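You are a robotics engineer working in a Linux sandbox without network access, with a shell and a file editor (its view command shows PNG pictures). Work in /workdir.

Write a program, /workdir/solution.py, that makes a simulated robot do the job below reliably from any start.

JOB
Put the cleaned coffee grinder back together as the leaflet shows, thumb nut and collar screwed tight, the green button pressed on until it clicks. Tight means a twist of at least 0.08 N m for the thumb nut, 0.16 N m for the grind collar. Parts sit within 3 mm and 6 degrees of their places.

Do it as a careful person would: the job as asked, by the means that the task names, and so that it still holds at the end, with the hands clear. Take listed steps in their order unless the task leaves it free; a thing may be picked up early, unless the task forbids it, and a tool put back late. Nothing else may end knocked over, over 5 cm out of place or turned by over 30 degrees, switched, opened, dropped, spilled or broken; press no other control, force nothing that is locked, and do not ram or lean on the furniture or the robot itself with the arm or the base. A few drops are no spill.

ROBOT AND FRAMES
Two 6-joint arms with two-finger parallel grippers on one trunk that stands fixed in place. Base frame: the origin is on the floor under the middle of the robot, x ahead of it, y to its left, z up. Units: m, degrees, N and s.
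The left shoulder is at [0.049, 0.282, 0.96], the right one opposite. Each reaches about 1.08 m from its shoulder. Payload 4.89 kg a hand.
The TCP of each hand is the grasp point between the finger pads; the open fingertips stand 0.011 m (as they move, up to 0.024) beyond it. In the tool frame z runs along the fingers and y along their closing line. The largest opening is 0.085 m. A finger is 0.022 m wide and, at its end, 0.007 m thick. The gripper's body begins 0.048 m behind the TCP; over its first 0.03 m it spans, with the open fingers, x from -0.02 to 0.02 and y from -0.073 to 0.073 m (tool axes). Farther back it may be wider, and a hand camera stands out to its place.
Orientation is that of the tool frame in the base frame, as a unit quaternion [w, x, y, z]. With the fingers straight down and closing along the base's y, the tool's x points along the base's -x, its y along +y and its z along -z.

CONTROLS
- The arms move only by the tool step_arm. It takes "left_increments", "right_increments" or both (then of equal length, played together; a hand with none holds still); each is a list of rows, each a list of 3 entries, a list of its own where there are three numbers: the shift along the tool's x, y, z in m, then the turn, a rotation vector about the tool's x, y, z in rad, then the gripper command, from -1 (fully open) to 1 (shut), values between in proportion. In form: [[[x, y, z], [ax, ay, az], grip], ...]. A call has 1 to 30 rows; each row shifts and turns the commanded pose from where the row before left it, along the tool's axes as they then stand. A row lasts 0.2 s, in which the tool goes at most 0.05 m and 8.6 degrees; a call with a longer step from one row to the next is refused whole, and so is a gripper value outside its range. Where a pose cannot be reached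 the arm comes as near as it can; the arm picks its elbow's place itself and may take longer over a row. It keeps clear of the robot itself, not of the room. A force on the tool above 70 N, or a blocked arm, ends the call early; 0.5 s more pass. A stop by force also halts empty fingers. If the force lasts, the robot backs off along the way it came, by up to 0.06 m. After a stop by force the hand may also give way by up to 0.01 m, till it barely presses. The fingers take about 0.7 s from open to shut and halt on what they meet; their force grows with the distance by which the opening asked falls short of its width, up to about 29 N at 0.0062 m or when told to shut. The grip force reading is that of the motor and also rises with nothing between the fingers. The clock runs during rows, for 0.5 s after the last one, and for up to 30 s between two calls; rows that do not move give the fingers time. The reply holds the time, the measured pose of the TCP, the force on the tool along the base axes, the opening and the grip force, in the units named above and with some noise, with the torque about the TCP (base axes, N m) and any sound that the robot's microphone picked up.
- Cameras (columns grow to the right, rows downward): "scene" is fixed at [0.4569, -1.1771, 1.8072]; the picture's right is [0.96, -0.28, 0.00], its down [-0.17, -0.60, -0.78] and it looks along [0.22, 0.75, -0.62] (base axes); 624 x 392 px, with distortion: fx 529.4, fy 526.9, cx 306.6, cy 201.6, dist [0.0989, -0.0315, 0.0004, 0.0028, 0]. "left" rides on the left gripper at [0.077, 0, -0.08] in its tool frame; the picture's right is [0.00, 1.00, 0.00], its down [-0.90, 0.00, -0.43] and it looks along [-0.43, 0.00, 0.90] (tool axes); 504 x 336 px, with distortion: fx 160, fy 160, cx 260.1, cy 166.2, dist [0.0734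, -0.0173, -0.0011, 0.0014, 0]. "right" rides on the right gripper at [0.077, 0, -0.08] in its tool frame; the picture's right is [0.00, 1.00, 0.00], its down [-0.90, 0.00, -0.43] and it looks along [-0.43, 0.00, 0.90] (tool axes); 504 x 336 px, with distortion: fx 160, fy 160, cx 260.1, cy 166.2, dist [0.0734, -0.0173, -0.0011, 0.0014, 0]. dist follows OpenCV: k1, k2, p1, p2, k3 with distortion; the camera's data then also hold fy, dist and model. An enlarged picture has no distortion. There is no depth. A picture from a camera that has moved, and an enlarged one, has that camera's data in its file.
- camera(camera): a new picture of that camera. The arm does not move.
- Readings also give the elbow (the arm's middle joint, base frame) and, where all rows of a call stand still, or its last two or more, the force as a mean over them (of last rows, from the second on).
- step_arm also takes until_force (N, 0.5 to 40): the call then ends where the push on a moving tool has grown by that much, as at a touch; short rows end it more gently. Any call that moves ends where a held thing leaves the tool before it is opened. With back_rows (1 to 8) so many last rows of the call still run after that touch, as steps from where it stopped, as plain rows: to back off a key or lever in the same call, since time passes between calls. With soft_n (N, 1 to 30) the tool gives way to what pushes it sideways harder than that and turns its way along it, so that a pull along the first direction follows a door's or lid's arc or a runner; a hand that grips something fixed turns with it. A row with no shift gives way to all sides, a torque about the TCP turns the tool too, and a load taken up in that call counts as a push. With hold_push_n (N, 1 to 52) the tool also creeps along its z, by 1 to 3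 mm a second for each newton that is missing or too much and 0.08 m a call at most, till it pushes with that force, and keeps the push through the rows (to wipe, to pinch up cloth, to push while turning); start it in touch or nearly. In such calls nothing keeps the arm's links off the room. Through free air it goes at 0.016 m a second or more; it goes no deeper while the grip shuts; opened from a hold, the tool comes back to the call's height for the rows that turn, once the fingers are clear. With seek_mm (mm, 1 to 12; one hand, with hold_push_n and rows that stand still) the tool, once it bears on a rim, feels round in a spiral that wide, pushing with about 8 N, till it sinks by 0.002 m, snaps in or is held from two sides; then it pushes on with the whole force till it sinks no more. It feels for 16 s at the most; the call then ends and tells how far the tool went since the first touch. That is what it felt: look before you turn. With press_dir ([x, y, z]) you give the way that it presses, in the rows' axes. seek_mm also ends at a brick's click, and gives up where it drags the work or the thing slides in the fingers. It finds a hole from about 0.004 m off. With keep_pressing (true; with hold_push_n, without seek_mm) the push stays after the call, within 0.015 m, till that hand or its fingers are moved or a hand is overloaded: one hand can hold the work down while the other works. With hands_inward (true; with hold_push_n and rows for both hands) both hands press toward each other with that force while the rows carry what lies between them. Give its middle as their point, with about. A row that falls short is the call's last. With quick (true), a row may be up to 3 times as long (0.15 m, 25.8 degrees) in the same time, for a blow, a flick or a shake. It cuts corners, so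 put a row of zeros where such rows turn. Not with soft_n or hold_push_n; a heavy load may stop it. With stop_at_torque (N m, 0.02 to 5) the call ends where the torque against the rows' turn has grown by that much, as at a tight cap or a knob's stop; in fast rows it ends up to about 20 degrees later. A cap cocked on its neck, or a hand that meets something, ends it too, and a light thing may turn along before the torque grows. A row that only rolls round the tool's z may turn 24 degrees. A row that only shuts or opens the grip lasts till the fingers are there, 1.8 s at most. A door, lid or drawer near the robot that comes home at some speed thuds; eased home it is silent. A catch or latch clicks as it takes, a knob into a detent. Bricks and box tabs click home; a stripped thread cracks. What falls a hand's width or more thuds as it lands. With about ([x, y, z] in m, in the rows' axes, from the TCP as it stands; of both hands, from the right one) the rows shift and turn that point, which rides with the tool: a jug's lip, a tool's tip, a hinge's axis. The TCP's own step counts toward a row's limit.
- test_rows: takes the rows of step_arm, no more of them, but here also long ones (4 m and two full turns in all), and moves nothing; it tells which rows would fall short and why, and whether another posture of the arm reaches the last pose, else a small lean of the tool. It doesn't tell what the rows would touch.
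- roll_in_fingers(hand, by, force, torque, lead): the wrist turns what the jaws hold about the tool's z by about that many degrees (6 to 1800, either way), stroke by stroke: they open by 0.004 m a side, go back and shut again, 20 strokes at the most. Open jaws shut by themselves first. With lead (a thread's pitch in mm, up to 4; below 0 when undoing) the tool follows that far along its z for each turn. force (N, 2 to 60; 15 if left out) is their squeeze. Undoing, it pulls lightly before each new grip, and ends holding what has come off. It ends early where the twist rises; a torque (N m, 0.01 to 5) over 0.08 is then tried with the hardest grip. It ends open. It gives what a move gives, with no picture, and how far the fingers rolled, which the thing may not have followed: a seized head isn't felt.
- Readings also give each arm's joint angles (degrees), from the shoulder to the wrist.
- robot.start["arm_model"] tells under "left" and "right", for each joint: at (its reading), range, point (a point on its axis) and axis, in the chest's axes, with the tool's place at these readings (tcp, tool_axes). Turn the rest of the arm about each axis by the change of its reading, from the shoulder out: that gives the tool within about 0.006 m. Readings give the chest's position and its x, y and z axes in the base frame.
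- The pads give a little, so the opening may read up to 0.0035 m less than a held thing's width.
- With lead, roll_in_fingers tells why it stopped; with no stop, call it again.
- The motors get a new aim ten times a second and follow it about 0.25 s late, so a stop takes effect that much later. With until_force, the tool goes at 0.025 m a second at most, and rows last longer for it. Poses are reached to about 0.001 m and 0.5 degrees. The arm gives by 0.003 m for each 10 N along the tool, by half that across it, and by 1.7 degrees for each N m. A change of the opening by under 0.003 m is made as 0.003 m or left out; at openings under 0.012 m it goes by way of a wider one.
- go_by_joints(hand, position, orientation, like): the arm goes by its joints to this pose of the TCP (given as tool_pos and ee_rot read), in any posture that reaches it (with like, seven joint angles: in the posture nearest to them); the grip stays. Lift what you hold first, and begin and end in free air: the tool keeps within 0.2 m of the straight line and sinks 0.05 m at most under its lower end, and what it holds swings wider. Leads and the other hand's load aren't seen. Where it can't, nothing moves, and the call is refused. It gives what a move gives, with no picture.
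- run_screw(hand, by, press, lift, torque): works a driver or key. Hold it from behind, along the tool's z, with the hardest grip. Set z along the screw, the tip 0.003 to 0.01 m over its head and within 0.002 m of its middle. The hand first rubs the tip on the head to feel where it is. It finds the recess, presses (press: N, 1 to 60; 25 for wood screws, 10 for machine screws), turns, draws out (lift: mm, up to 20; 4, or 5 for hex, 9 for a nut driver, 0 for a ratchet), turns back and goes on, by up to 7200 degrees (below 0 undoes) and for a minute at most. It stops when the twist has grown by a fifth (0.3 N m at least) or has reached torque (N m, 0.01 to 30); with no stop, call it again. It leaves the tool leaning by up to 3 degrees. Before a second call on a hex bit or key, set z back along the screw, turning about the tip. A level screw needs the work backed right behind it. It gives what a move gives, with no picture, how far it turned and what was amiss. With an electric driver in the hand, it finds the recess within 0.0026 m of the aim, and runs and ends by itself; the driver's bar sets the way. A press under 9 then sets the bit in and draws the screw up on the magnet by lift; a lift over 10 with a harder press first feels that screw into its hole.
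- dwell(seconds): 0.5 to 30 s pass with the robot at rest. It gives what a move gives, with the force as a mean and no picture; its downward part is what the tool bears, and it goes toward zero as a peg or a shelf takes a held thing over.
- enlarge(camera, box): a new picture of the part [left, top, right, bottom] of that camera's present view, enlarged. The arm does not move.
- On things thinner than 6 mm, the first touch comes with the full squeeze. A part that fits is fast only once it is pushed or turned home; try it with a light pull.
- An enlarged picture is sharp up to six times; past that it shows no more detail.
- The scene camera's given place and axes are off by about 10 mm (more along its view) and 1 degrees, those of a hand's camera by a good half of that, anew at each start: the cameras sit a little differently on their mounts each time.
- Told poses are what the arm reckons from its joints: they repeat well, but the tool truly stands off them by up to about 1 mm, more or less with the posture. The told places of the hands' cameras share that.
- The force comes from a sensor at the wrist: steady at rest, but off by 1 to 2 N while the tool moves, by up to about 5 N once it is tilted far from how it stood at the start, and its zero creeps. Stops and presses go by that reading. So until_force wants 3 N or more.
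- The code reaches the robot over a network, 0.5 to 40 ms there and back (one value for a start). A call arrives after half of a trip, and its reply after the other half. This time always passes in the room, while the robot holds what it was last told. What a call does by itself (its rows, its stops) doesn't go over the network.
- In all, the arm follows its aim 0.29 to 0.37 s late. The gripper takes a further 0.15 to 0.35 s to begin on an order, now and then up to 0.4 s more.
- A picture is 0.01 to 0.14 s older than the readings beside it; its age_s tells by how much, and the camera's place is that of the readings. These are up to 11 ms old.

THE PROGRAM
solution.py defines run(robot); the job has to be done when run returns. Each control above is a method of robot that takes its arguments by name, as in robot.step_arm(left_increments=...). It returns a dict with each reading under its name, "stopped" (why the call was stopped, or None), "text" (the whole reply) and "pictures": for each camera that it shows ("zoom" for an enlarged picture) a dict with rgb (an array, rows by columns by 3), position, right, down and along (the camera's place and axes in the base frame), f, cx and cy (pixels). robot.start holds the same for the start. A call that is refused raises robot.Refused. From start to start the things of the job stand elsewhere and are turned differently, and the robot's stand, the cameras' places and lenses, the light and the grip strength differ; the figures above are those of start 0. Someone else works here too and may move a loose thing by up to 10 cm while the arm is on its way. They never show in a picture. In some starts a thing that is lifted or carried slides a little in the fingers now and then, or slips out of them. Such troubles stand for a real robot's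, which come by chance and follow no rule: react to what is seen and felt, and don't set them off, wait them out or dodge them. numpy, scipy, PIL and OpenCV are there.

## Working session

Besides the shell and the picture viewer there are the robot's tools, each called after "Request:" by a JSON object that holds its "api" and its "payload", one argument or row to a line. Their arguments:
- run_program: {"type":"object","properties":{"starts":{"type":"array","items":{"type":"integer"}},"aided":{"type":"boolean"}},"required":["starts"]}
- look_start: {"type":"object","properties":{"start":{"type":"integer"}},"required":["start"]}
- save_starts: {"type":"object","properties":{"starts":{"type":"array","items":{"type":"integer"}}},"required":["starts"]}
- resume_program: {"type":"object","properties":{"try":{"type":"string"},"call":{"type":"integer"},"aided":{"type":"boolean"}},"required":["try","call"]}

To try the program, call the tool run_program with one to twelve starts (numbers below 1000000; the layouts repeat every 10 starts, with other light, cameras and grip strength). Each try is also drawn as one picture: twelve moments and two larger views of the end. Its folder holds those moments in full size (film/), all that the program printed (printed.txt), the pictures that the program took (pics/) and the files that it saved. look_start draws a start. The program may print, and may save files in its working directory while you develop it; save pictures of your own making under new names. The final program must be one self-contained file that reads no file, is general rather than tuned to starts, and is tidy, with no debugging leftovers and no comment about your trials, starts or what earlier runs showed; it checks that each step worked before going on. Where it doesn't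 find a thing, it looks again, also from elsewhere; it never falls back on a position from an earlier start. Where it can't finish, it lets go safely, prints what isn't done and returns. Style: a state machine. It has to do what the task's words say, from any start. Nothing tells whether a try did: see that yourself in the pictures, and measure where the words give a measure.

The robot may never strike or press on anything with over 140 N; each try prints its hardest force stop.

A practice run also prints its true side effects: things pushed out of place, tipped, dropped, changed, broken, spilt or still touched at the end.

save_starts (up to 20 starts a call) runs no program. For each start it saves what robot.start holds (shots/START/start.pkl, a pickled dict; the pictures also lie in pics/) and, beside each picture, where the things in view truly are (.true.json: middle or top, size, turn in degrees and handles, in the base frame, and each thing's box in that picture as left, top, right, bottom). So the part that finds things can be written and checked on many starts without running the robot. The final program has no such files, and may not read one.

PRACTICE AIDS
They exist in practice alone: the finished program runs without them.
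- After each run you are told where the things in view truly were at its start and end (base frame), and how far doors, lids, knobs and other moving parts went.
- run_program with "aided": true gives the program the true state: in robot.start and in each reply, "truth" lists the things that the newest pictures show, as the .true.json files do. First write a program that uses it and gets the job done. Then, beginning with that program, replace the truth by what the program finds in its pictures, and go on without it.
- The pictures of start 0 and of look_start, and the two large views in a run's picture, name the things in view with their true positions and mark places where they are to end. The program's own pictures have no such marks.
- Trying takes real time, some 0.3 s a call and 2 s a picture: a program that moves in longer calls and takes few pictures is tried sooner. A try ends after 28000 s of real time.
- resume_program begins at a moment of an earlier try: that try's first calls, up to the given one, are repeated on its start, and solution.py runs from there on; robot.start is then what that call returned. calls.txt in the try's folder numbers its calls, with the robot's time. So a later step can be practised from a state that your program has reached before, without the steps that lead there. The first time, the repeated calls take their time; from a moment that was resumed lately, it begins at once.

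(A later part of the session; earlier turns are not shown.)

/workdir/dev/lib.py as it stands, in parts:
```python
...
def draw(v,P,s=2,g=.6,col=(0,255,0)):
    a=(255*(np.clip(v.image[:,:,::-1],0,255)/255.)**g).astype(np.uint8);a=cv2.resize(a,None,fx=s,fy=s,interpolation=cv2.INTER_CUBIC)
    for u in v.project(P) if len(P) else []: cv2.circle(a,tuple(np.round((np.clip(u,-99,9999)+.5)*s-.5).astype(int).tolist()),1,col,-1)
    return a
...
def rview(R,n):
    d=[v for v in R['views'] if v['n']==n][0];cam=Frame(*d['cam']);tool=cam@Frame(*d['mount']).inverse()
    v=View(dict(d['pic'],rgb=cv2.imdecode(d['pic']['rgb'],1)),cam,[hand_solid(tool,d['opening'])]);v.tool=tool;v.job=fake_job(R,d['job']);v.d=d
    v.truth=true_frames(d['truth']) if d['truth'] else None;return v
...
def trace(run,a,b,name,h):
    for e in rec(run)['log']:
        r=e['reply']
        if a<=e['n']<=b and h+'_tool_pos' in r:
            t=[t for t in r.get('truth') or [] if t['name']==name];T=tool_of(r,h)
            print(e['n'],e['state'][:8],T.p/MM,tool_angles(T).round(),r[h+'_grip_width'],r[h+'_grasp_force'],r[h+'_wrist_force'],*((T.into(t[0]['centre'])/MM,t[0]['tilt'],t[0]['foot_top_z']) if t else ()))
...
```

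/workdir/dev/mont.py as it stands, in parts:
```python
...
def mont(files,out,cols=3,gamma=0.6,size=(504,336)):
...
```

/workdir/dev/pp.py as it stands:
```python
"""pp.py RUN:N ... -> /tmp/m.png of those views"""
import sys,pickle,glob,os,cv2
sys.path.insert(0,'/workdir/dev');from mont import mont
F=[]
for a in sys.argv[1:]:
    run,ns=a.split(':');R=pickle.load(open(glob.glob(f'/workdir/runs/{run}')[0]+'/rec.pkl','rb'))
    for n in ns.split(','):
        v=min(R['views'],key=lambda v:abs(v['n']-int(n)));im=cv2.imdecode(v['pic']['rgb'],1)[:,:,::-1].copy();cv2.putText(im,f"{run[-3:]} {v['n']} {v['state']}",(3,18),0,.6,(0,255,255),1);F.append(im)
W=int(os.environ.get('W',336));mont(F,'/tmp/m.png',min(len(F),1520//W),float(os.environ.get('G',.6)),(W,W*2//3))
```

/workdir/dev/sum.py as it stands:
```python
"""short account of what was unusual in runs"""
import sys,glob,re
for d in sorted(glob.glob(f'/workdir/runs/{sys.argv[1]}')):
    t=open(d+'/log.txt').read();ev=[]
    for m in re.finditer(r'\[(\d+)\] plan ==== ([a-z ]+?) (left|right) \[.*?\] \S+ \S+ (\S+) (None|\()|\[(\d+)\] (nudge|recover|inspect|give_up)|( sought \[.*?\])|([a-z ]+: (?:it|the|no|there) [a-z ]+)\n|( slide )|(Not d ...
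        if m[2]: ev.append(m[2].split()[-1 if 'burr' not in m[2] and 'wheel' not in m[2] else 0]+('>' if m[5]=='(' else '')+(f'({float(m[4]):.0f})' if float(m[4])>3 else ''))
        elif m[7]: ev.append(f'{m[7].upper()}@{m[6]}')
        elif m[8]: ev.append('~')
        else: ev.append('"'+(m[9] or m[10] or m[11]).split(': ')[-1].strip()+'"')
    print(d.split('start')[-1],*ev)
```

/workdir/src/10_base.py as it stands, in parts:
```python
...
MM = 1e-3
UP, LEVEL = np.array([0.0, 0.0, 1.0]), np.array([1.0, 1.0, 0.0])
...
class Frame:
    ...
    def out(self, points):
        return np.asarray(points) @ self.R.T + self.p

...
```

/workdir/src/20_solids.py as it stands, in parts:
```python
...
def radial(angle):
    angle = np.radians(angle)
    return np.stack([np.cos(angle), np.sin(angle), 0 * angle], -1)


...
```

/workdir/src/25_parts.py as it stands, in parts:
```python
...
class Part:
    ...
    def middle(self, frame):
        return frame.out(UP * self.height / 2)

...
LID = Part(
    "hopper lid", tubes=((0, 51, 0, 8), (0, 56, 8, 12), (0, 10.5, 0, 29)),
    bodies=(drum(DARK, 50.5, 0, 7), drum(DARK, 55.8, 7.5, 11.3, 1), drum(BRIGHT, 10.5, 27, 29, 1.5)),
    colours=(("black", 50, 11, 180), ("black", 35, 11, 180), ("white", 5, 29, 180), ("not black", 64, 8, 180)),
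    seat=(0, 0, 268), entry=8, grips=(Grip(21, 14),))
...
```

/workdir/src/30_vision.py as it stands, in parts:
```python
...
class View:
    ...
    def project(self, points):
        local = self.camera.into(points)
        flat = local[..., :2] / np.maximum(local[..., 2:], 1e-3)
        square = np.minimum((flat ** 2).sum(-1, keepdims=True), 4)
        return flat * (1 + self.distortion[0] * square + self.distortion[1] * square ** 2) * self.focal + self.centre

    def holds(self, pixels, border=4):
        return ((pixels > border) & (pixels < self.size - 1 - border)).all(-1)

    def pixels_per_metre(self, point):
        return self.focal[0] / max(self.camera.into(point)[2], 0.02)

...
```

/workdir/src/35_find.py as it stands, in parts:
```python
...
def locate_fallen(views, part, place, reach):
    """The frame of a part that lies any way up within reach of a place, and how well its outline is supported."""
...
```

```bash
cd /workdir; python3 dev/sum.py '050_*'; sed -n '/plan ==== hopper lid/,$p' runs/050_start112/log.txt | cut -c1-150 | head -50
```

```text
110 button cup>(7) cup paddle cone nut ring ring ring ~ gasket collar hopper guard ~ lid "put together"
111 button cup paddle paddle cone nut ring "it slipped out of the fingers" RECOVER@253 INSPECT@277 ring ring gasket NUDGE@330 collar hopper guard>(7) guard lid "put together"
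112 button cup paddle cone nut ring "it slipped out of the fingers" RECOVER@266 INSPECT@294 ring>(6) INSPECT@315 ring> INSPECT@335 ring ring gasket(4) collar collar hopper ~ guard>(6) guard ~ lid "it slipped out of the fingers" RECOVER@514 INSPECT@594 "no hand can take it to its seat" RECOVER@637 "no hand can take it to its seat" RECOVER@651 "no hand can take it to its seat" RECOVER@663 "no hand can take it to its seat" RECOVER@675 "no hand can take it to its seat" RECOVER@687 "no hand can take it to its seat" RECOVER@699 "no hand can take it to its seat" RECOVER@711 "no hand can take it to its seat" RECOVER@723 "no hand can take it to its seat" RECOVER@735 "no hand can take it to its seat" RECOVER@747 "no hand can take it to its seat" RECOVER@759 "no hand can take it to its seat" RECOVER@771 "no hand can take it to its seat" RECOVER@783 GIVE_UP@795 "Not done"
113 button cup paddle cone nut ring gasket collar hopper guard(3) lid "put together"
114 button "it cannot be put down as it is held" RECOVER@42 INSPECT@78 button hopper> button cup paddle ~ cone nut ring gasket collar hopper guard lid "put together"
115 button cup paddle cone nut ring gasket(3) collar hopper guard lid "put together"
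116 "slide" button cup paddle(4) paddle(5) ~ cone nut ring gasket collar hopper guard lid "put together"
117 button cup paddle cone nut ring gasket collar hopper guard>(6) guard lid "put together"
118 button cup(6) paddle cone nut ring ~ gasket collar hopper guard lid "put together"
119 "slide" button ~ cup>(6) cup paddle cone nut ring gasket collar RECOVER@304 INSPECT@335 collar hopper guard lid "put together"
[506] next_part [506] plan ==== hopper lid right [-142.5   30.     0. ] 21 -30 1.17 None
[506] approach  seen hopper lid [1.03 0.99] 0.95
[510] grasp  width 0.0216 31.7 [-0.82  0.67  0.6 ] [0.28 0.25 0.54]
[513] carry    [514] stop: row 11 (right hand): the held thing left the tool
   [514] >> heard: thud
hopper lid: it slipped out of the fingers
[514] recover [515] survey grinder scores [np.float64(0.42), np.float64(0.37), np.float64(0.36), np.float64(0.33)] 0.39 [  8. -10.   0.]
grinder [858.24 -51.37 822.37] 175.0278592397107
[524] search  lies hopper lid 0/0:0.34
 lies hopper lid 0/0:0.21
 lies hopper lid 0/0:0.25
 lies hopper lid 0/0:0.34
 lies hopper lid 0/0:0.22
 lies hopper lid 0/0:0.20
 lies hopper lid 0/0:0.22
 lies hopper lid 0/0:0.21
 lies hopper lid 0/0:0.11
 lies hopper lid 0/0:0.25
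 lies hopper lid 0/0:0.21
 lies hopper lid 0/0:0.14
 lies hopper lid 0/0:0.17
 lies hopper lid 0/0:0.15
 lies hopper lid 0/0:0.17
 lies hopper lid 0/0:0.16
 lies hopper lid 0/0:0.28
 lies hopper lid 0/0:0.47
 lies hopper lid 0/0:0.27
 lies hopper lid 0/0:0.22
missing ['hopper lid']
[552] search  lies hopper lid 0/0:0.17
 lies hopper lid 0/0:0.16
 lies hopper lid 0/0:0.21
 lies hopper lid 0/0:0.38
 lies hopper lid 0/0:0.17
 lies hopper lid 0/0:0.18
 lies hopper lid 0/0:0.16
 lies hopper lid 0/0:0.17
 lies hopper lid 0/0:0.12
 lies hopper lid 0/0:0.45
 lies hopper lid 0/0:0.10
 lies hopper lid 0/0:0.11
 lies hopper lid 0/0:0.16
 lies hopper lid 0/0:0.25
 lies hopper lid 0/0:0.45
 lies hopper lid 0/0:0.27
 lies hopper lid 0/0:0.25
missing ['hopper lid']
[579] search  lies hopper lid 0/0:0.24
 lies hopper lid 0/0:0.21
 lies hopper lid 0/0:0.20
```

```bash
cd /workdir && sed -n '/^\[579\]/,/^\[640\]/p' runs/050_start112/log.txt | cut -c1-150 | awk '!/lies/ || /:0\.[4-9]/' | head -24; dev/py <<'E'
trace('050_start112',513,515,'hopper lid','right')
R=rec('050_start112');print(R['views'][-1]['truth']['hopper lid'])
print([(v['n'],v['state'][:7]) for v in R['views'] if 592<v['n']<604])
E
python3 dev/pp.py 050_start112:518,594,598,601
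```

```text
 lies hopper lid 0/0:0.82
missing []
 truly [ 8.87  5.39 -0.13] 180
 lies hopper lid 0/0:0.43
 lies hopper lid 0/0:0.44
 lies hopper lid 0/0:0.45
missing ['hopper lid']
[626] check  grinder [ 0.49 -0.04 -0.36] 0.1 0.75
 sits [-0.46  0.43  1.09] 0.0 0.23 False
 grinder [-0.01 -0.04 -0.16] 0.13 0.77
 sits [-0.41 -0.29  0.88] 0.0 0.21 False
 perched [  18.36   -0.92 -109.54] 16.106312392816854 0.6421538094469126
    truth xy [189.42 116.47] z [ 0. 29.] tilt 180 yaw -42 body [0.82, -0.048] -95.0
[637] next_part [637] plan hopper lid: no hand can take it to its seat
[637] recover [637] survey grinder scores [np.float64(0.4), np.float64(0.37), np.float64(0.35), np.float64(0.32)] 0.38 [10. -2.  0.]
grinder [858.37 -52.62 822.01] 174.96723340465576
[643] search missing []
[651] next_part [651] plan hopper lid: no hand can take it to its seat
[651] recover [651] survey grinder scores [np.float64(0.4), np.float64(0.37), np.float64(0.35), np.float64(0.32)] 0.39 [10. -2.  0.]
grinder [858.37 -52.63 822.05] 174.91389832808002
[655] search missing []
[663] next_part [663] plan hopper lid: no hand can take it to its seat
[663] recover [663] survey grinder scores [np.float64(0.4), np.float64(0.37), np.float64(0.35), np.float64(0.32)] 0.39 [10. -2.  0.]
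grinder [858.38 -52.67 822.04] 174.89821489822216
513 grasp:ho [ 637.5 -530.5  901.5] [-143.   30.   -0.] 0.0216 31.9 [-0.4, 0.6, -1.2] [-7.23  0.58 25.3 ] 0 [0.861, 0.89]
514 carry:ho [ 703.1 -257.7 1106.1] [-141.   30.   -0.] 0.0 26.3 [-0.5, 0.5, -0.5] [-104.28 -104.06  240.13] 170 [0.818, 0.874]
515 recover: [ 703.  -257.6 1106.2] [-141.   30.   -0.] 0.0 25.5 [-1.1, 0.9, -0.3] [-105.23 -108.86  250.34] 180 [0.822, 0.851]
{'name': 'hopper lid', 'centre': [0.661, -0.151, 0.837], 'size': [0.112, 0.112, 0.029], 'yaw': -137.0, 'tilt': 180, 'foot_top_z': [0.822, 0.851]}
[(593, 'search:'), (594, 'search:'), (598, 'inspect'), (602, 'search:'), (603, 'search:')]
```

View /tmp/m.png

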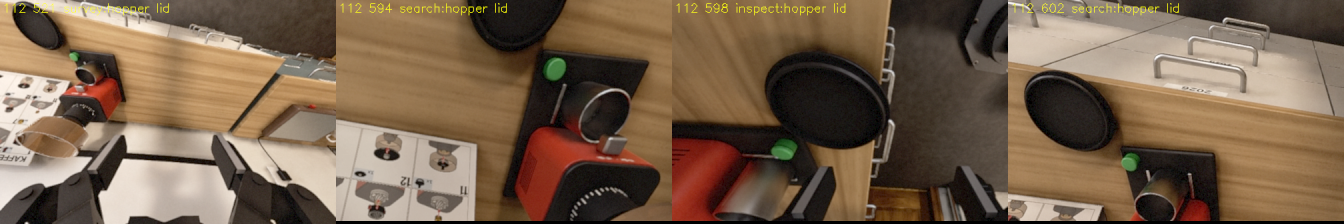

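```bash
cd /workdir && dev/py <<'E'
R=rec('050_start112');F=[]
L=replace(LID,rests=(159,180),band=("white",5,29))
V=[rview(R,n) for n in (598,602)]
f,s=locate_fallen(V,L,np.array([.66,-.15,.822]),.03);print(L.middle(f),f.tilt,s)
for v in V:
    P=np.vstack([f.out((radial(np.arange(0,360,10))*r+UP*z)*MM) for r,z in ((50.5,0),(47.5,0),(55.8,7.5))])
    F.append(draw(v,P,2,.4))
mont(F,'/tmp/m.png',2,1,(756,504))
E
```

```text
 lies hopper lid 180/0:0.34 0/0:0.25 159/-117:0.21 159/-144:0.19
[ 0.66 -0.15  0.84] 180.0 0.34277373383402215
```

View /tmp/m.png

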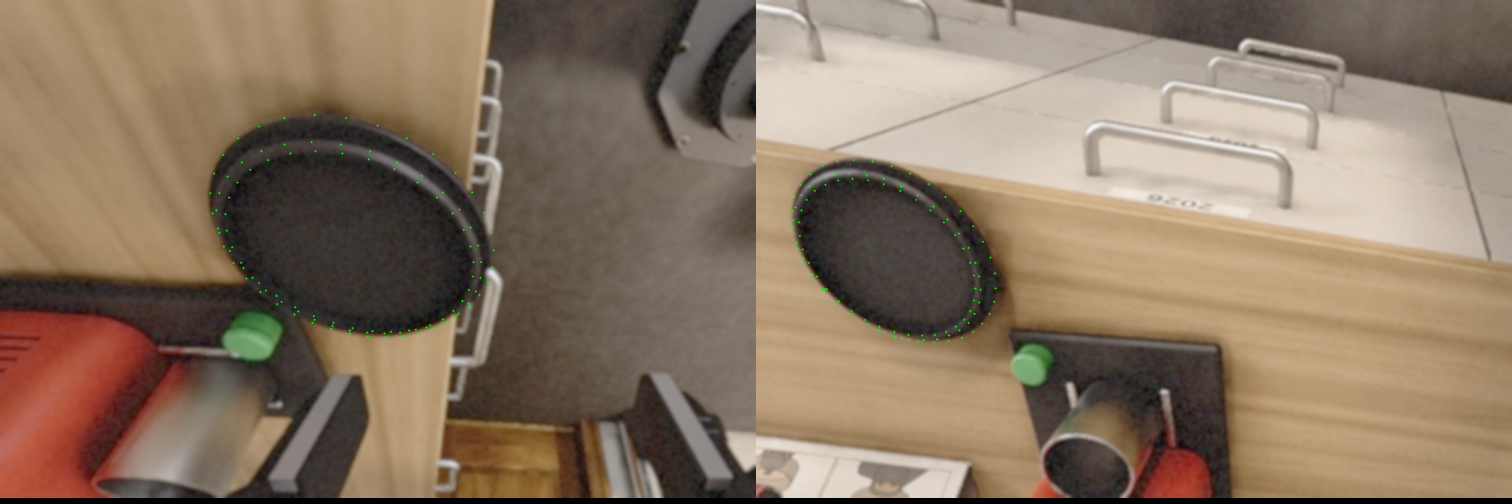

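```bash
cd /workdir && dev/py <<'E'
R=rec('050_start112');F=[];c=np.array([.661,-.151,.845])
L=[]
for d in R['views']:
    if d['n']>515:
        v=rview(R,d['n'])
        if v.holds(v.project(c),90): L.append((v.pixels_per_metre(c),d['n'],v))
L.sort(key=lambda a:-a[0]);print([(round(a),n) for a,n,_ in L[:8]])
for s,n,v in L[:3]:
    u=v.project(c);h=.065*s
    M=np.array([[250/h,0,250-u[0]*250/h],[0,250/h,250-u[1]*250/h]])
    a=cv2.warpAffine(cv2.GaussianBlur(v.image[:,:,::-1],(0,0),1),M,(500,500),flags=cv2.INTER_CUBIC)
    F.append(np.clip(a*9,0,255).astype(np.uint8));print((v.camera.p-c)/MM)
cv2.imwrite('/tmp/m.png',np.hstack(F))
E
```

```text
[(1581, 598), (1313, 536), (1290, 533), (1256, 539), (1234, 566), (1222, 611), (1216, 619), (1210, 615)]
[ -60.95 -101.95  119.52]
[-31.21 382.45 397.24]
[ -40.84 -180.29  402.56]
```

View /tmp/m.png

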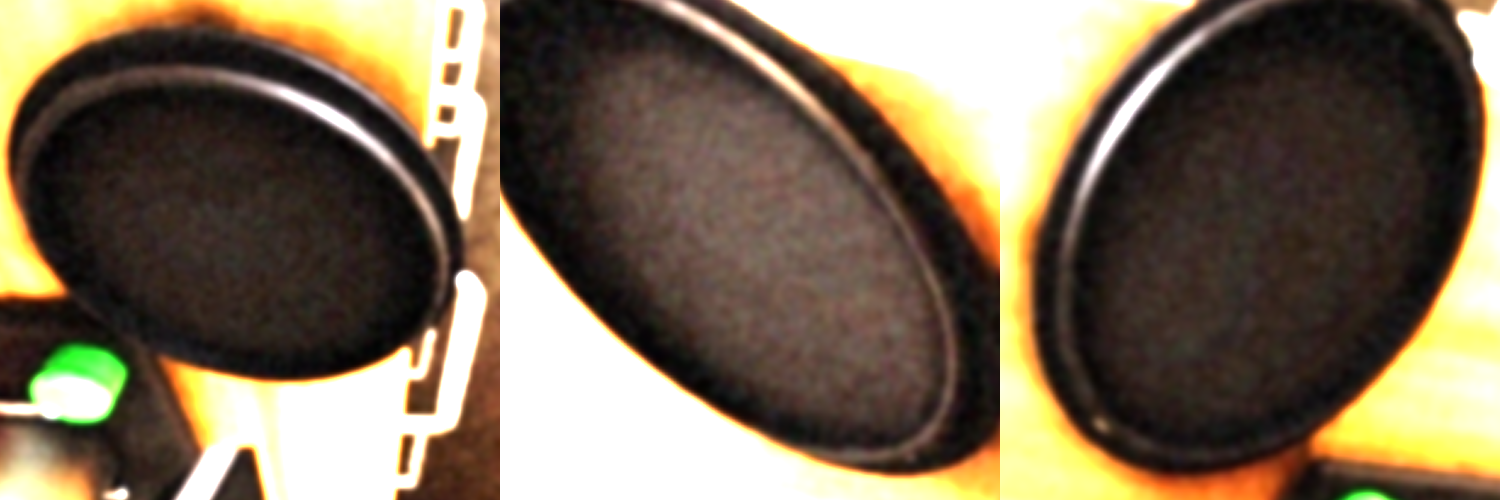

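```bash
cd /workdir && ls && wc -l src/* && cat dev/build.sh && ls dev && ls tries 2>/dev/null | tail -20
```

```text
__pycache__
dev
keep
pics
runs
shots
solution.py
src
start0
   147 src/10_base.py
   129 src/20_solids.py
   238 src/25_parts.py
   182 src/30_vision.py
   233 src/35_find.py
   476 src/40_plan.py
   113 src/50_arm.py
   624 src/60_job.py
  2142 total
#!/bin/sh
# build.sh [extra files...]: solution.py = src/*.py + extras; with no extras the #D lines are stripped (final build)
cd /workdir
if [ $# -eq 0 ]; then cat src/*.py | grep -v '#D$' > solution.py; else cat src/*.py "$@" > solution.py; fi
python3 -m py_compile solution.py && wc -l solution.py
ba1.py
ba2.py
ba3.py
ba4.py
ba5.py
base.py
build.sh
collect.py
lg
lib.py
mont.py
moves.py
off.py
pics.py
pp.py
py
rec.py
resume.py
slips.py
stats.py
stitch.py
sub.py
sum.py
t_app.py
t_cal.py
t_col.py
t_fall.py
t_fg.py
t_find.py
t_gask.py
t_gr.py
t_loc.py
t_pad.py
t_plan.py
t_right.py
t_search.py
t_shift.py
t_tight.py
t_touch.py
x_drop.py
x_gasket.py
x_nudge.py
x_slip.py
```

```bash
cd /workdir && cat src/10_base* src/20_solids* src/25_parts*
```

```text
"""Puts the coffee grinder together in the order of its leaflet.

The hand cameras are calibrated on the fingers, the counter is surveyed, and then a
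state machine takes each part through: plan, approach, grasp, carry, align, seat, check.
Lengths are in metres, angles in degrees; tables of dimensions are in millimetres.
"""
import itertools
from collections import Counter
from dataclasses import dataclass, field, replace
from enum import Enum, auto

import cv2
import numpy as np
from scipy.optimize import least_squares
from scipy.spatial import KDTree
from scipy.spatial.transform import Rotation

MM = 1e-3
UP, LEVEL = np.array([0.0, 0.0, 1.0]), np.array([1.0, 1.0, 0.0])
COUNTER_HEIGHT, COUNTER_DEPTH = 0.822, 0.423
FULL_OPENING = 0.085
SIGHTING_SCORE, POOR_FIT, FAIR_FIT, CLEAR_FIT, GOOD_FIT = 0.15, 0.33, 0.45, 0.6, 0.86
FAIR_SUPPORT, PERCHED_SUPPORT, CLEAR_SUPPORT = 0.27, 0.42, 0.5
TRAVEL_STEP, TURN_STEP = 0.04, 7.5
LEANS = (0, -10, 10, -20, 20, -30, 30, -40, 40)
SPINS = np.arange(0, 360, TURN_STEP)
ARM_GIVE, MODEL_ERROR = 0.15 * MM, 0.3 * MM


# ---------------------------------------------------------------- geometry

def unit(v):
    return v / np.maximum(np.linalg.norm(v, axis=-1, keepdims=True), 1e-12)


def wrap(angle, period=360.0):
    return (angle + period / 2) % period - period / 2


def heading(v):
    return np.degrees(np.arctan2(v[..., 1], v[..., 0]))


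def turn(axis, angle):
    """Rotation matrix, or a stack of them, about a coordinate axis."""
    vector = np.radians(np.asarray(angle, float))[..., None] * np.eye(3)["xyz".index(axis)]
    return Rotation.from_rotvec(vector).as_matrix()


def tool_axes(yaw, lean):
    """Fingers down, tipped by `lean` about their level closing line to point towards `yaw`."""
    return turn("z", yaw) @ turn("y", -np.asarray(lean, float)) @ np.diag([-1.0, 1.0, -1.0])


@dataclass
class Frame:
    p: np.ndarray = field(default_factory=lambda: np.zeros(3))
    R: np.ndarray = field(default_factory=lambda: np.eye(3))

    def __matmul__(self, other):
        return Frame(self.out(other.p), self.R @ other.R)

    def out(self, points):
        return np.asarray(points) @ self.R.T + self.p

    def into(self, points):
        return (np.asarray(points) - self.p) @ self.R

    def inverse(self):
        return Frame(-self.p @ self.R, self.R.T)

    def shifted(self, by):
        return Frame(self.p + by, self.R)

    def swung(self, centre, angle):
        """Turned about the vertical through a point."""
        return Frame(centre, turn("z", angle)) @ Frame(-centre) @ self

    def nudged(self, change):
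        """Shifted by change[:3] (mm) and turned by change[3:] (degrees), in the outer axes."""
        spin = Rotation.from_rotvec(np.radians(change[3:])).as_matrix()
        return Frame(self.p + change[:3] * MM, spin @ self.R)

    @property
    def yaw(self):
        return float(heading(self.R[:, 0]))

    @property
    def tilt(self):
        return float(np.degrees(np.arccos(np.clip(self.R[2, 2], -1, 1))))

    @property
    def upright(self):
        return self.tilt < 25

    @property
    def lying(self):
        return 25 <= self.tilt < 170


CAMERA_MOUNT = Frame(np.array([0.077, 0.0, -0.08]), turn("y", -25.47) @ turn("z", 90))


def grid(*axes):
    return np.stack(np.meshgrid(*axes, indexing="ij"), -1).reshape(-1, len(axes))


def span(half, step):
    count = int(round(half / step))
    return np.arange(-count, count + 1) * step


def fingertip_reach(opening):
    """How far the fingertips stand beyond the TCP: the fingers swing on a link."""
    link = 0.05715
    return 0.024 - link + np.sqrt(link ** 2 - (opening / 2 - 0.0058) ** 2)


class Kinematics:
    """Closed-form reach test for one arm in its elbow-up posture."""

    def __init__(self, model, chest):
        point, axis = np.array(model["point"]), np.array(model["axis"])
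        self.base = point[0] + chest
        self.sideways = (point - point[0]) @ axis[1]
        in_plane = point - np.outer(self.sideways, axis[1])
        self.upper, self.fore = np.linalg.norm(in_plane[[3, 4]] - in_plane[[1, 3]], axis=1)
        self.wrist, self.hand = np.abs(axis[5:] @ (model["tcp"] - point[5]))

    def solve(self, p, R):
        """For stacks of tool poses: spare reach, pan, roll and the wrist's and elbow's places."""
        z = R[:, :, 2]
        centre = p - self.hand * z
        flat = np.linalg.norm((centre - self.base)[:, :2], axis=1)
        pan = heading(centre - self.base) - np.degrees(np.arcsin(np.clip(self.sideways[6] / flat, -1, 1)))
        ahead, left = turn("z", pan)[:, :, 0], turn("z", pan)[:, :, 1]
        link = unit(np.cross(z, left))
        knuckle = centre - self.wrist * link
        out, rise = ((knuckle - self.base) * ahead).sum(1), knuckle[:, 2] - self.base[2]
        stretch = np.hypot(out, rise)
        bend = (self.upper ** 2 + stretch ** 2 - self.fore ** 2) / (2 * self.upper * stretch)
        slope = np.arctan2(rise, out) + np.arccos(np.clip(bend, -1, 1))
        elbow = self.base + self.upper * (np.cos(slope)[:, None] * ahead + np.sin(slope)[:, None] * UP)
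        forearm_end = knuckle + (self.sideways[4] - self.sideways[5]) * left
        roll = np.degrees(np.arctan2(-(R[:, :, 1] * link).sum(1), -(R[:, :, 0] * link).sum(1)))
        spare = np.minimum(self.upper + self.fore - stretch, stretch - 0.25)
        return spare, pan, roll, (centre, knuckle, forearm_end, elbow)


# ---------------------------------------------------------------- shapes

@dataclass
class Solid:
    """A union of boxes (x0, x1, y0, y1, z0, z1, corner radius) and tubes (r0, r1, z0, z1), in mm."""
    frame: Frame
    boxes: tuple = ()
    tubes: tuple = ()
    margin: float = 0.0

    @property
    def size(self):
        return 1.8 * MM * max(np.abs(piece).max() for piece in (*self.boxes, *self.tubes))

    def distance(self, points):
        x, y, z = np.moveaxis(self.frame.into(points) / MM, -1, 0)
        radius = np.hypot(x, y)
        sections = [(np.maximum(radius - r1, r0 - radius if r0 else -r1), z0, z1) for r0, r1, z0, z1 in self.tubes]
        for x0, x1, y0, y1, z0, z1, corner in self.boxes:
            flat = corner_distance(np.maximum(x0 - x, x - x1) + corner, np.maximum(y0 - y, y - y1) + corner)
            sections.append((flat - corner, z0, z1))
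        gaps = [corner_distance(flat, np.maximum(z0 - z, z - z1)) for flat, z0, z1 in sections]
        return MM * np.min(gaps, 0) - self.margin


def corner_distance(a, b):
    return np.hypot(np.maximum(a, 0), np.maximum(b, 0)) + np.minimum(np.maximum(a, b), 0)


def hand_solid(tool, opening):
    """The fingers and the palm, as far as they can hide something from the hand's camera."""
    half, tip = opening / MM / 2, fingertip_reach(opening) / MM
    boxes = [(-20, 20, -45, 45, -100, -48, 0)]
    for depth, y0, y1, z0, z1 in ((11, half, half + 7, tip - 38, tip), (8, half + 6, half + 14, tip - 40, tip - 6),
                                  (20, half, max(half + 32, 65), -90, tip - 38)):
        boxes += [(-depth, depth, y0, y1, z0, z1, 0), (-depth, depth, -y1, -y0, z0, z1, 0)]
    return Solid(tool, boxes)


def hidden(points, eye, solids, margin=1 * MM, skip=0.04):
    """Which points lie behind one of the solids, seen from the eye. A share of the way next to them is skipped."""
    steps = np.geomspace(skip, 0.9, 36)[:, None]
    along = points[..., None, :] + (eye - points)[..., None, :] * steps
    blocked = np.zeros(points.shape[:-1], bool)
    for solid in solids:
        blocked |= solid.distance(along).min(-1) < margin
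    return blocked


# An edge sample is a row: point, tangent, outward direction, radius of its rounding and
# contrast (how the inner side looks against the outer one, as weights for red, green and blue).
POINT, TANGENT, OUTWARD, FILLET, CONTRAST = slice(0, 3), slice(3, 6), slice(6, 9), 9, slice(10, 13)
BRIGHT, DARK, GREY, GREEN, ANY = (-0.6, -0.6, -0.6), (0.6, 0.6, 0.6), (1, 0, -1.3), (1, -1.2, 0.2), (0, 0, 0)


def edge_rows(points, tangent, outward, fillet, contrast):
    rows = np.empty((len(points), 13))
    rows[:, POINT], rows[:, TANGENT], rows[:, OUTWARD] = points * MM, tangent, outward
    rows[:, FILLET], rows[:, CONTRAST] = fillet * MM, contrast
    return rows


def line(a, b, outward, contrast, count=8, fillet=0.0):
    a, b = np.array(a, float), np.array(b, float)
    return edge_rows(np.linspace(a, b, count + 2)[1:-1], unit(b - a), outward, fillet, contrast)


def radial(angle):
    angle = np.radians(angle)
    return np.stack([np.cos(angle), np.sin(angle), 0 * angle], -1)


def arc(radius, height, start, end, contrast, fillet=0.0, step=5.0, centre=(0, 0)):
    angles = np.arange(start + step / 2, end, step)
    points = radial(angles) * radius + [*centre, height]
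    return edge_rows(points, radial(angles + 90), radial(angles), fillet, contrast)


@dataclass(frozen=True)
class Body:
    """A convex body of revolution: its contrast and its profile (radius, height in mm) from the foot up."""
    contrast: tuple
    profile: tuple

    @property
    def faces(self):
        """The normals (outward, upward) of its foot, its flanks and its top, and their distances from the origin."""
        corners = np.array(self.profile, float)
        normals = np.vstack([(0, -1), unit(np.diff(corners, axis=0)[:, ::-1] * (1, -1)), (0, 1)])
        return normals, (normals * np.vstack([corners[0], corners])).sum(1)

    def contains(self, points):
        normals, levels = self.faces
        section = np.stack([np.hypot(points[..., 0], points[..., 1]), points[..., 2]], -1) / MM
        return (section @ normals.T < levels + 0.5).all(-1)

    def outline(self, eye, without):
        """Its outline as the eye sees it, except on the given circles."""
        (normals, levels), near, away, height = self.faces, heading(eye), np.hypot(*eye[:2]) / MM, eye[2] / MM
        cosines = (levels - normals[:, 1] * height) / np.maximum(normals[:, 0] * away, 1e-6)
        halves = np.degrees(np.arccos(np.clip(cosines, -1, 1)))
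        rows = []
        for side, (i, (radius, z)) in itertools.product((-1, 1), enumerate(self.profile)):
            rim = arc(radius, z, *sorted(near + side * halves[i:i + 2]), self.contrast)
            rim[:, OUTWARD] = rim[:, OUTWARD] * normals[i:i + 2, 0].sum() + UP * normals[i:i + 2, 1].sum()
            rows.append(rim[:0] if (radius, z) in without else rim)
            if 0 < halves[i] < 180:
                plane = np.array([radial(near + side * halves[i]), UP])
                a, b = self.profile[i - 1:i + 1] @ plane
                length = np.linalg.norm(np.cross(b - a, unit(eye / MM - a)))
                rows.append(line(a, b, normals[i] @ plane, self.contrast, int(10 * length / radius)))
        return np.vstack(rows)


def pad_edges(opening):
    """Edges of both finger pads in the tool frame: a grey side face and a black gripping face."""
    half, tip = opening / MM / 2, fingertip_reach(opening) / MM
    heel, rows = tip - 37.4, []
    for side in (-1, 1):
        face, inner, outer = side * half, side * (half + 1.46), side * (half + 6.57)
        rows += [line((11, inner, heel), (11, inner, tip - 4), (0, -side, 0), BRIGHT, 14),
                 line((11, outer, heel), (11, outer, tip - 12), (0, side, 0), BRIGHT, 12),
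                 line((11, inner, heel), (11, outer, heel), (0, 0, -1), ANY, 5),
                 line((9.66, inner, tip - 1.34), (9.66, outer, tip - 1.34), UP, ANY, 5),
                 line((-11, face, heel), (-11, face, tip - 4), (-1, 0, 0), DARK, 14),
                 line((-8, face, tip), (8, face, tip), UP, DARK, 10)]
    return np.vstack(rows)


# ---------------------------------------------------------------- the grinder and its parts

@dataclass(frozen=True)
class Grip:
    """A way to hold a part, in mm."""
    width: float        # what the fingers close on
    height: float       # that of the fingers' lowest corner
    offset: float = 0   # from the part's axis to the wall that is pinched
    release: float = 0  # how far over its seat the fingers have to let the part go
    squash: float = 0   # by how much a soft part gives
    period: float = 0   # the angle between the spins at which it holds best
    cost: float = 0
    lean: float = 0     # of the hand against the part's axis
    drop: float = 0     # how far under the part the fingertips stand as it is set down

    @property
    def wide(self):
        return min(FULL_OPENING, (self.width + self.squash + 16) * MM)

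    @property
    def slack(self):
        return (self.width + self.squash + 9) * MM


@dataclass(frozen=True)
class Part:
    """A round part. Its frame lies in the middle of its foot; all sizes are in mm."""
    name: str
    tubes: tuple
    faces: tuple = ()       # circles seen from above: radius, height, contrast
    soles: tuple = ()       # circles seen from below
    bodies: tuple = ()      # what makes up its outline
    band: tuple = ()        # colour, radius and height of marks that tell its ends apart
    rests: tuple = ()       # the tilts at which it may lie after a fall
    waist: tuple = ()       # its width and the height where it is held to be turned over
    colours: tuple = ()     # colour, radius, height and half the arc's angle about the near side
    seat: tuple = (0, 0, 0)  # its place in the grinder's frame
    entry: float = 0        # how far over its seat it first meets the grinder
    grips: tuple = ()
    proud: float = 0        # how far over its seat it stands until it is pressed or screwed home
    pitch: float = 0        # of its thread, if it is screwed on
    torque: float = 0       # the twist (N m) at which it counts as tight
    bears: bool = False     # whether later parts are centred on it

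    @property
    def radius(self):
        return max(tube[1] for tube in self.tubes) * MM

    @property
    def height(self):
        return max(tube[3] for tube in self.tubes) * MM

    @property
    def extent(self):
        return max(self.radius, self.height / 2)

    def middle(self, frame):
        return frame.out(UP * self.height / 2)

    def lift(self, tilt):
        """How high the middle of its foot is when it touches the ground at a tilt."""
        corners = [corner for body in self.bodies for corner in body.profile] + [face[:2] for face in self.faces]
        return (corners @ radial(tilt - 90)[:2]).max() * MM

    def resting(self, place, tilt, yaw):
        """Its frame when it lies over a place, with its top tilted towards the yaw."""
        axes = turn("z", yaw) @ turn("y", tilt)
        return Frame(place + self.lift(tilt) * UP - axes[:, 2] * LEVEL * self.height / 2, axes)

    def solid(self, frame):
        return Solid(frame, tubes=self.tubes)

    def edges(self, eye):
        circles = self.faces if eye[2] > self.height else self.soles if eye[2] < 0 else ()
        rows = [arc(radius, height, 0, 360, contrast) for radius, height, contrast in circles]
        for body in self.bodies:
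            outline = body.outline(eye, [circle[:2] for circle in circles])
            for other in self.bodies:
                if other is not body and other.contrast == body.contrast:
                    points = outline[:, None, POINT]
                    outline = outline[~other.contains(points + unit(eye - points) * span(0.06, 2 * MM)[:, None]).any(1)]
            rows.append(outline)
        return np.vstack(rows)


def drum(contrast, radius, foot, top, rounding=0.0):
    shoulder = ((radius - 0.3 * rounding, top - 0.3 * rounding), (radius - rounding, top)) if rounding else ()
    return Body(contrast, ((radius, foot), (radius, top - rounding), *shoulder))


FINGERTIPS = Grip(0, 0)
BUTTON = Part(
    "green button", tubes=((0, 11, 0, 15),), soles=((4.1, 0, DARK),), bodies=(drum(GREEN, 11, 0, 15, 2.5),),
    band=("not green", 2, 0), rests=(88, 180), waist=(22, 6),
    colours=(("green", 7, 15, 180), ("not green", 19, 8, 180)),
    seat=(121.5, 52, 14), entry=8, grips=(Grip(22, 2.5),), proud=1)
CUP = Part(
    "grounds cup", tubes=((26, 28, 0, 70), (0, 28, 0, 2)), faces=((26.4, 70, DARK), (28, 70, BRIGHT)),
    soles=((27.5, 0, ANY),), bodies=(Body(ANY, ((27.5, 0), (28, 70))),),
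    band=("black", 12, 70), rests=(90, 180), waist=(55, 35),
    colours=(("grey", 20, 70, 180), ("black", 23, 70, 180), ("not black", 31, 70, 70), ("wood", 35, 0, 60)),
    seat=(86, 0, 14), entry=6,
    grips=(Grip(55, 42), Grip(55, 55, cost=0.7), Grip(6, 50, 25, cost=2), Grip(6, 50, -25, cost=2)))
PADDLE = Part(
    "paddle wheel", tubes=((4.3, 21, 0, 8), (4.3, 9, 0, 12)), faces=((4.28, 12, DARK), (9, 12, BRIGHT)),
    soles=((4.28, 0, DARK),), bodies=(drum(ANY, 21, 0, 3.5),), rests=(180,), waist=(41, 3),
    colours=(("white", 15, 4, 180), ("white", 6.6, 12, 180), ("wood", 28, 2, 180)),
    seat=(0, 0, 150), entry=40, grips=(Grip(41, 0.3, release=17, period=60), Grip(18, 8.5, release=2, cost=4)))
CONE = Part(
    "cone burr", tubes=((4.3, 13.5, 0, 8), (4.3, 11.5, 0, 18)), faces=((4.28, 18, DARK), (9, 18, ANY)),
    soles=((4.28, 0, DARK), (13.4, 0, ANY)), bodies=(Body(ANY, ((13.4, 0), (12.1, 9), (9, 18))),),
    rests=(90, 180), waist=(26.5, 5),
    colours=(("white", 6.6, 18, 180), ("wood", 18, 0, 100), ("wood", 24, 9, 180)),
    seat=(0, 0, 162), entry=28, grips=(Grip(26.5, 0.3, release=6),))
NUT = Part(
    "thumb nut", tubes=((3.3, 9.5, 0, 14),), faces=((3.2, 14, DARK), (9.5, 14, ANY)), bodies=(drum(ANY, 9.5, 0, 14),),
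    soles=((3.2, 0, DARK), (9.5, 0, ANY)), rests=(90,), waist=(19, 7),
    colours=(("vivid", 6.5, 14, 180), ("not vivid", 18, 7, 180)),
    seat=(0, 0, 180), entry=10, grips=(Grip(19, 2),), proud=6, pitch=1, torque=0.08)
RING = Part(
    "ring burr", tubes=((15.4, 21.5, 0, 26), (15.4, 25, 0, 12)), faces=((15.4, 26, DARK), (19, 26, BRIGHT)),
    soles=((15.4, 0, DARK), (19, 0, BRIGHT)), bodies=(drum(DARK, 21.3, 0, 26),),
    band=("red", 23, 5), rests=(90, 180), waist=(44, 15),
    colours=(("white", 17.2, 26, 180), ("black", 21.5, 22, 50), ("not white", 9, 26, 180)),
    seat=(0, 0, 158), entry=36, grips=(Grip(42.5, 13),), bears=True)
GASKET = Part(
    "gasket", tubes=((16, 25, 0, 11),), faces=((15.85, 11, ANY), (24.85, 11, ANY)), bodies=(drum(ANY, 24.8, 0, 11),),
    soles=((21.5, 0, ANY), (24.8, 0, ANY), (15.85, 5, ANY)), rests=(180,), waist=(36, 6),
    colours=(("orange", 20.5, 11, 180), ("not orange", 33, 5, 180)),
    seat=(0, 0, 179), entry=15, grips=(Grip(36, 0.3, release=7.5, squash=14),), bears=True)
COLLAR = Part(
    "grind collar", tubes=((26, 30, 0, 50),), faces=((26, 50, ANY),), bodies=(drum(ANY, 30, 0, 50),),
    soles=((26, 0, ANY),), band=("ticks", 30, 9), rests=(90, 180), waist=(60, 25),
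    colours=(("black", 26, 50, 180), ("black", 17, 50, 180), ("black", 5, 50, 180), ("black", 27, 15, 60),
             ("not black", 35, 0, 100), ("not black", 35, 50, -100)),
    seat=(0, 0, 150), entry=44, grips=(Grip(60, 26),), proud=4.5, pitch=2, torque=0.16, bears=True)
HOPPER = Part(
    "bean hopper", tubes=((52, 55, 42, 85), (41, 55, 33, 43), (31, 45, 23, 33), (22, 34, 13, 23), (19, 23, 0, 14)),
    faces=((55, 85, ANY), (52, 85, ANY), (22.1, 14, DARK)), bodies=(Body(ANY, ((23, 14), (55, 42), (55, 85))),),
    colours=(("black", 20.3, 14, 180), ("not black", 28, 20, 180), ("not black", 42, 34, 180), ("wood", 54, 60, 180)),
    rests=(55, 90), seat=(0, 0, 190), entry=10, grips=(Grip(4, 62, 53), Grip(4, 62, -53)), bears=True)
GUARD = Part(
    "finger guard", tubes=((0, 18, 0, 22), (0, 25, 21, 26), (0, 16, 21, 30), (0, 6.5, 0, 55)),
    bodies=(drum(DARK, 18.4, 0, 7), drum(DARK, 21, 7, 10), Body(DARK, ((25, 22), (25, 24), (7, 33))),
            drum(DARK, 6.8, 33, 55, 1.5)),
    colours=(("black", 21, 24, 180), ("black", 12, 27, 180), ("not black", 30, 24, -100), ("not black", 30, 0, 100)),
    rests=(121,), waist=(42, 8.5), seat=(0, 0, 197), entry=78, grips=(Grip(14, 33),))
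LID = Part(
    "hopper lid", tubes=((0, 51, 0, 8), (0, 56, 8, 12), (0, 10.5, 0, 29)),
    bodies=(drum(DARK, 50.5, 0, 7), drum(DARK, 55.8, 7.5, 11.3, 1), drum(BRIGHT, 10.5, 27, 29, 1.5)),
    colours=(("black", 50, 11, 180), ("black", 35, 11, 180), ("white", 5, 29, 180), ("not black", 64, 8, 180)),
    seat=(0, 0, 268), entry=8, grips=(Grip(21, 14),))
LEAFLET_ORDER = (BUTTON, CUP, PADDLE, CONE, NUT, RING, GASKET, COLLAR, HOPPER, GUARD, LID)

# The grinder's frame lies on the counter under its shaft, with x towards its front.
CAP_HEIGHT = 150
GRINDER_BOXES = ((-60, 140, -70, 70, 0, 14, 3), (-55.5, 55.5, -55.5, 55.5, 0, 150, 10), (50, 76, -12, 12, 106, 127, 0),
                 (61, 107, 29.5, 33.5, 0, 20, 0), (61, 107, -33.5, -29.5, 0, 20, 0))
GRINDER_TUBES = ((22, 25.7, 150, 166), (0, 4, 150, 190))
LEDGES = ((80, 0, 14), (115, 0, 14), (85, 50, 14), (85, -50, 14), (120, -45, 14))
CHAMBER = Part("burr chamber", tubes=GRINDER_TUBES, grips=(Grip(51, 151.5),))


def rib_edges(eye):
    """The upper edges of the paddle wheel's six ribs, two of which lie along y."""
    return np.vstack([line(*(radial(angle) * radius + out + 8 * UP for radius in (11, 20)), out, BRIGHT, 8)
                      for angle in range(30, 360, 60) for out in radial(angle + np.array([-90, 90]))])


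def rim_edges():
    """The chamber's rim: two arcs of seven straight pieces, with a slot on either side."""
    rows = []
    for middle in (0, 180):
        corners = middle + np.linspace(-77.25, 77.25, 8)
        for a, b in zip(corners, corners[1:]):
            for radius, contrast in ((25.65, BRIGHT), (22.35, DARK)):
                rows.append(line(radial(a) * radius, radial(b) * radius, radial((a + b) / 2), contrast, 6))
        for a, side in ((corners[0], -90), (corners[-1], 90)):
            rows.append(line(radial(a) * 25.65, radial(a) * 22.35, radial(a + side), BRIGHT, 3))
    rows = np.vstack(rows)
    rows[:, POINT] += 166 * MM * UP
    return rows


def housing_edges(eye):
    """The black cap's outline on the far sides, and the red housing's borders on the near ones."""
    rows = []
    for side in (0, 90, 180, 270):
        out, along = radial(side), radial(side + 90)
        corner = ((out + along) * 34.3)[:2]
        for half, height, contrast, sign, limits in ((53.8, 148.7, DARK, -1, (50, 20)), (55.3, 142.3, GREY, 1, (72, 120)),
                                                     (55.3, 14, BRIGHT, 1, (72, 120))):
            if sign * (eye @ out / MM - limits[0]) > 0:
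                middle = out * half + UP * height
                rows.append(line(middle - along * 34.3, middle + along * 34.3, out, contrast, 16))
            if sign * (eye @ radial(side + 45) / MM - limits[1]) > 0:
                rows.append(arc(half - 34.3, height, side + 10, side + 80, contrast, step=10, centre=corner))
    return np.vstack(rows)


def pin_edges(eye):
    pin = np.array(BUTTON.seat, float)
    near = heading(eye - pin * MM)
    rows = [arc(2.8, 22, 0, 360, ANY, step=12, centre=pin[:2])]
    for out in radial(near + np.array([-88, 88])):
        rows.append(line(pin + 4 * out + 2 * UP, pin + 4 * out + 7 * UP, out, BRIGHT, 6))
    return np.vstack(rows)


def plate_edges(eye, bare_pin):
    """The base plate's outline, its rails and the button's pin, as far as the housing leaves them in sight."""
    rows = [pin_edges(eye)] if bare_pin else []
    for side in (-1, 1):
        for rail in (-31.5, 31.5):
            rows.append(line((62, rail + side * 1.9, 19.7), (106, rail + side * 1.9, 19.7), (0, side, 0), BRIGHT))
        rows.append(line((107, 30 * side, 19.7), (107, 33 * side, 19.7), (1, 0, 0), BRIGHT, 4))
    corners = np.array([(136, -66, 0), (136, 66, 0), (-56, 66, 0), (-56, -66, 0), (136, -66, 0)])
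    for side, a, b in zip((0, 90, 180, 270), corners, corners[1:]):
        height = UP * (4 if (eye / MM - a) @ radial(side) > 4 else 10)
        rows.append(line(a + height, b + height, radial(side), GREY, 24, fillet=4))
    rows = np.vstack(rows)
    return rows[~hidden(rows[:, POINT], eye, [Solid(Frame(), GRINDER_BOXES[1:3])], 3 * MM)]


# The leaflet's frame lies in the middle of its lower edge, with x towards the reader.
LEAFLET_HALF_WIDTH, LEAFLET_LENGTH, LEAFLET_LEAN = 210, 300, 28


def leaflet_points(across, along):
    flat = grid([0], across, along) * MM
    return flat @ turn("y", -LEAFLET_LEAN).T


def leaflet_solid(frame):
    board = frame @ Frame(R=turn("y", -LEAFLET_LEAN))
    return Solid(board, ((-170, 0, -LEAFLET_HALF_WIDTH, LEAFLET_HALF_WIDTH, 0, LEAFLET_LENGTH, 0),), margin=8 * MM)
```

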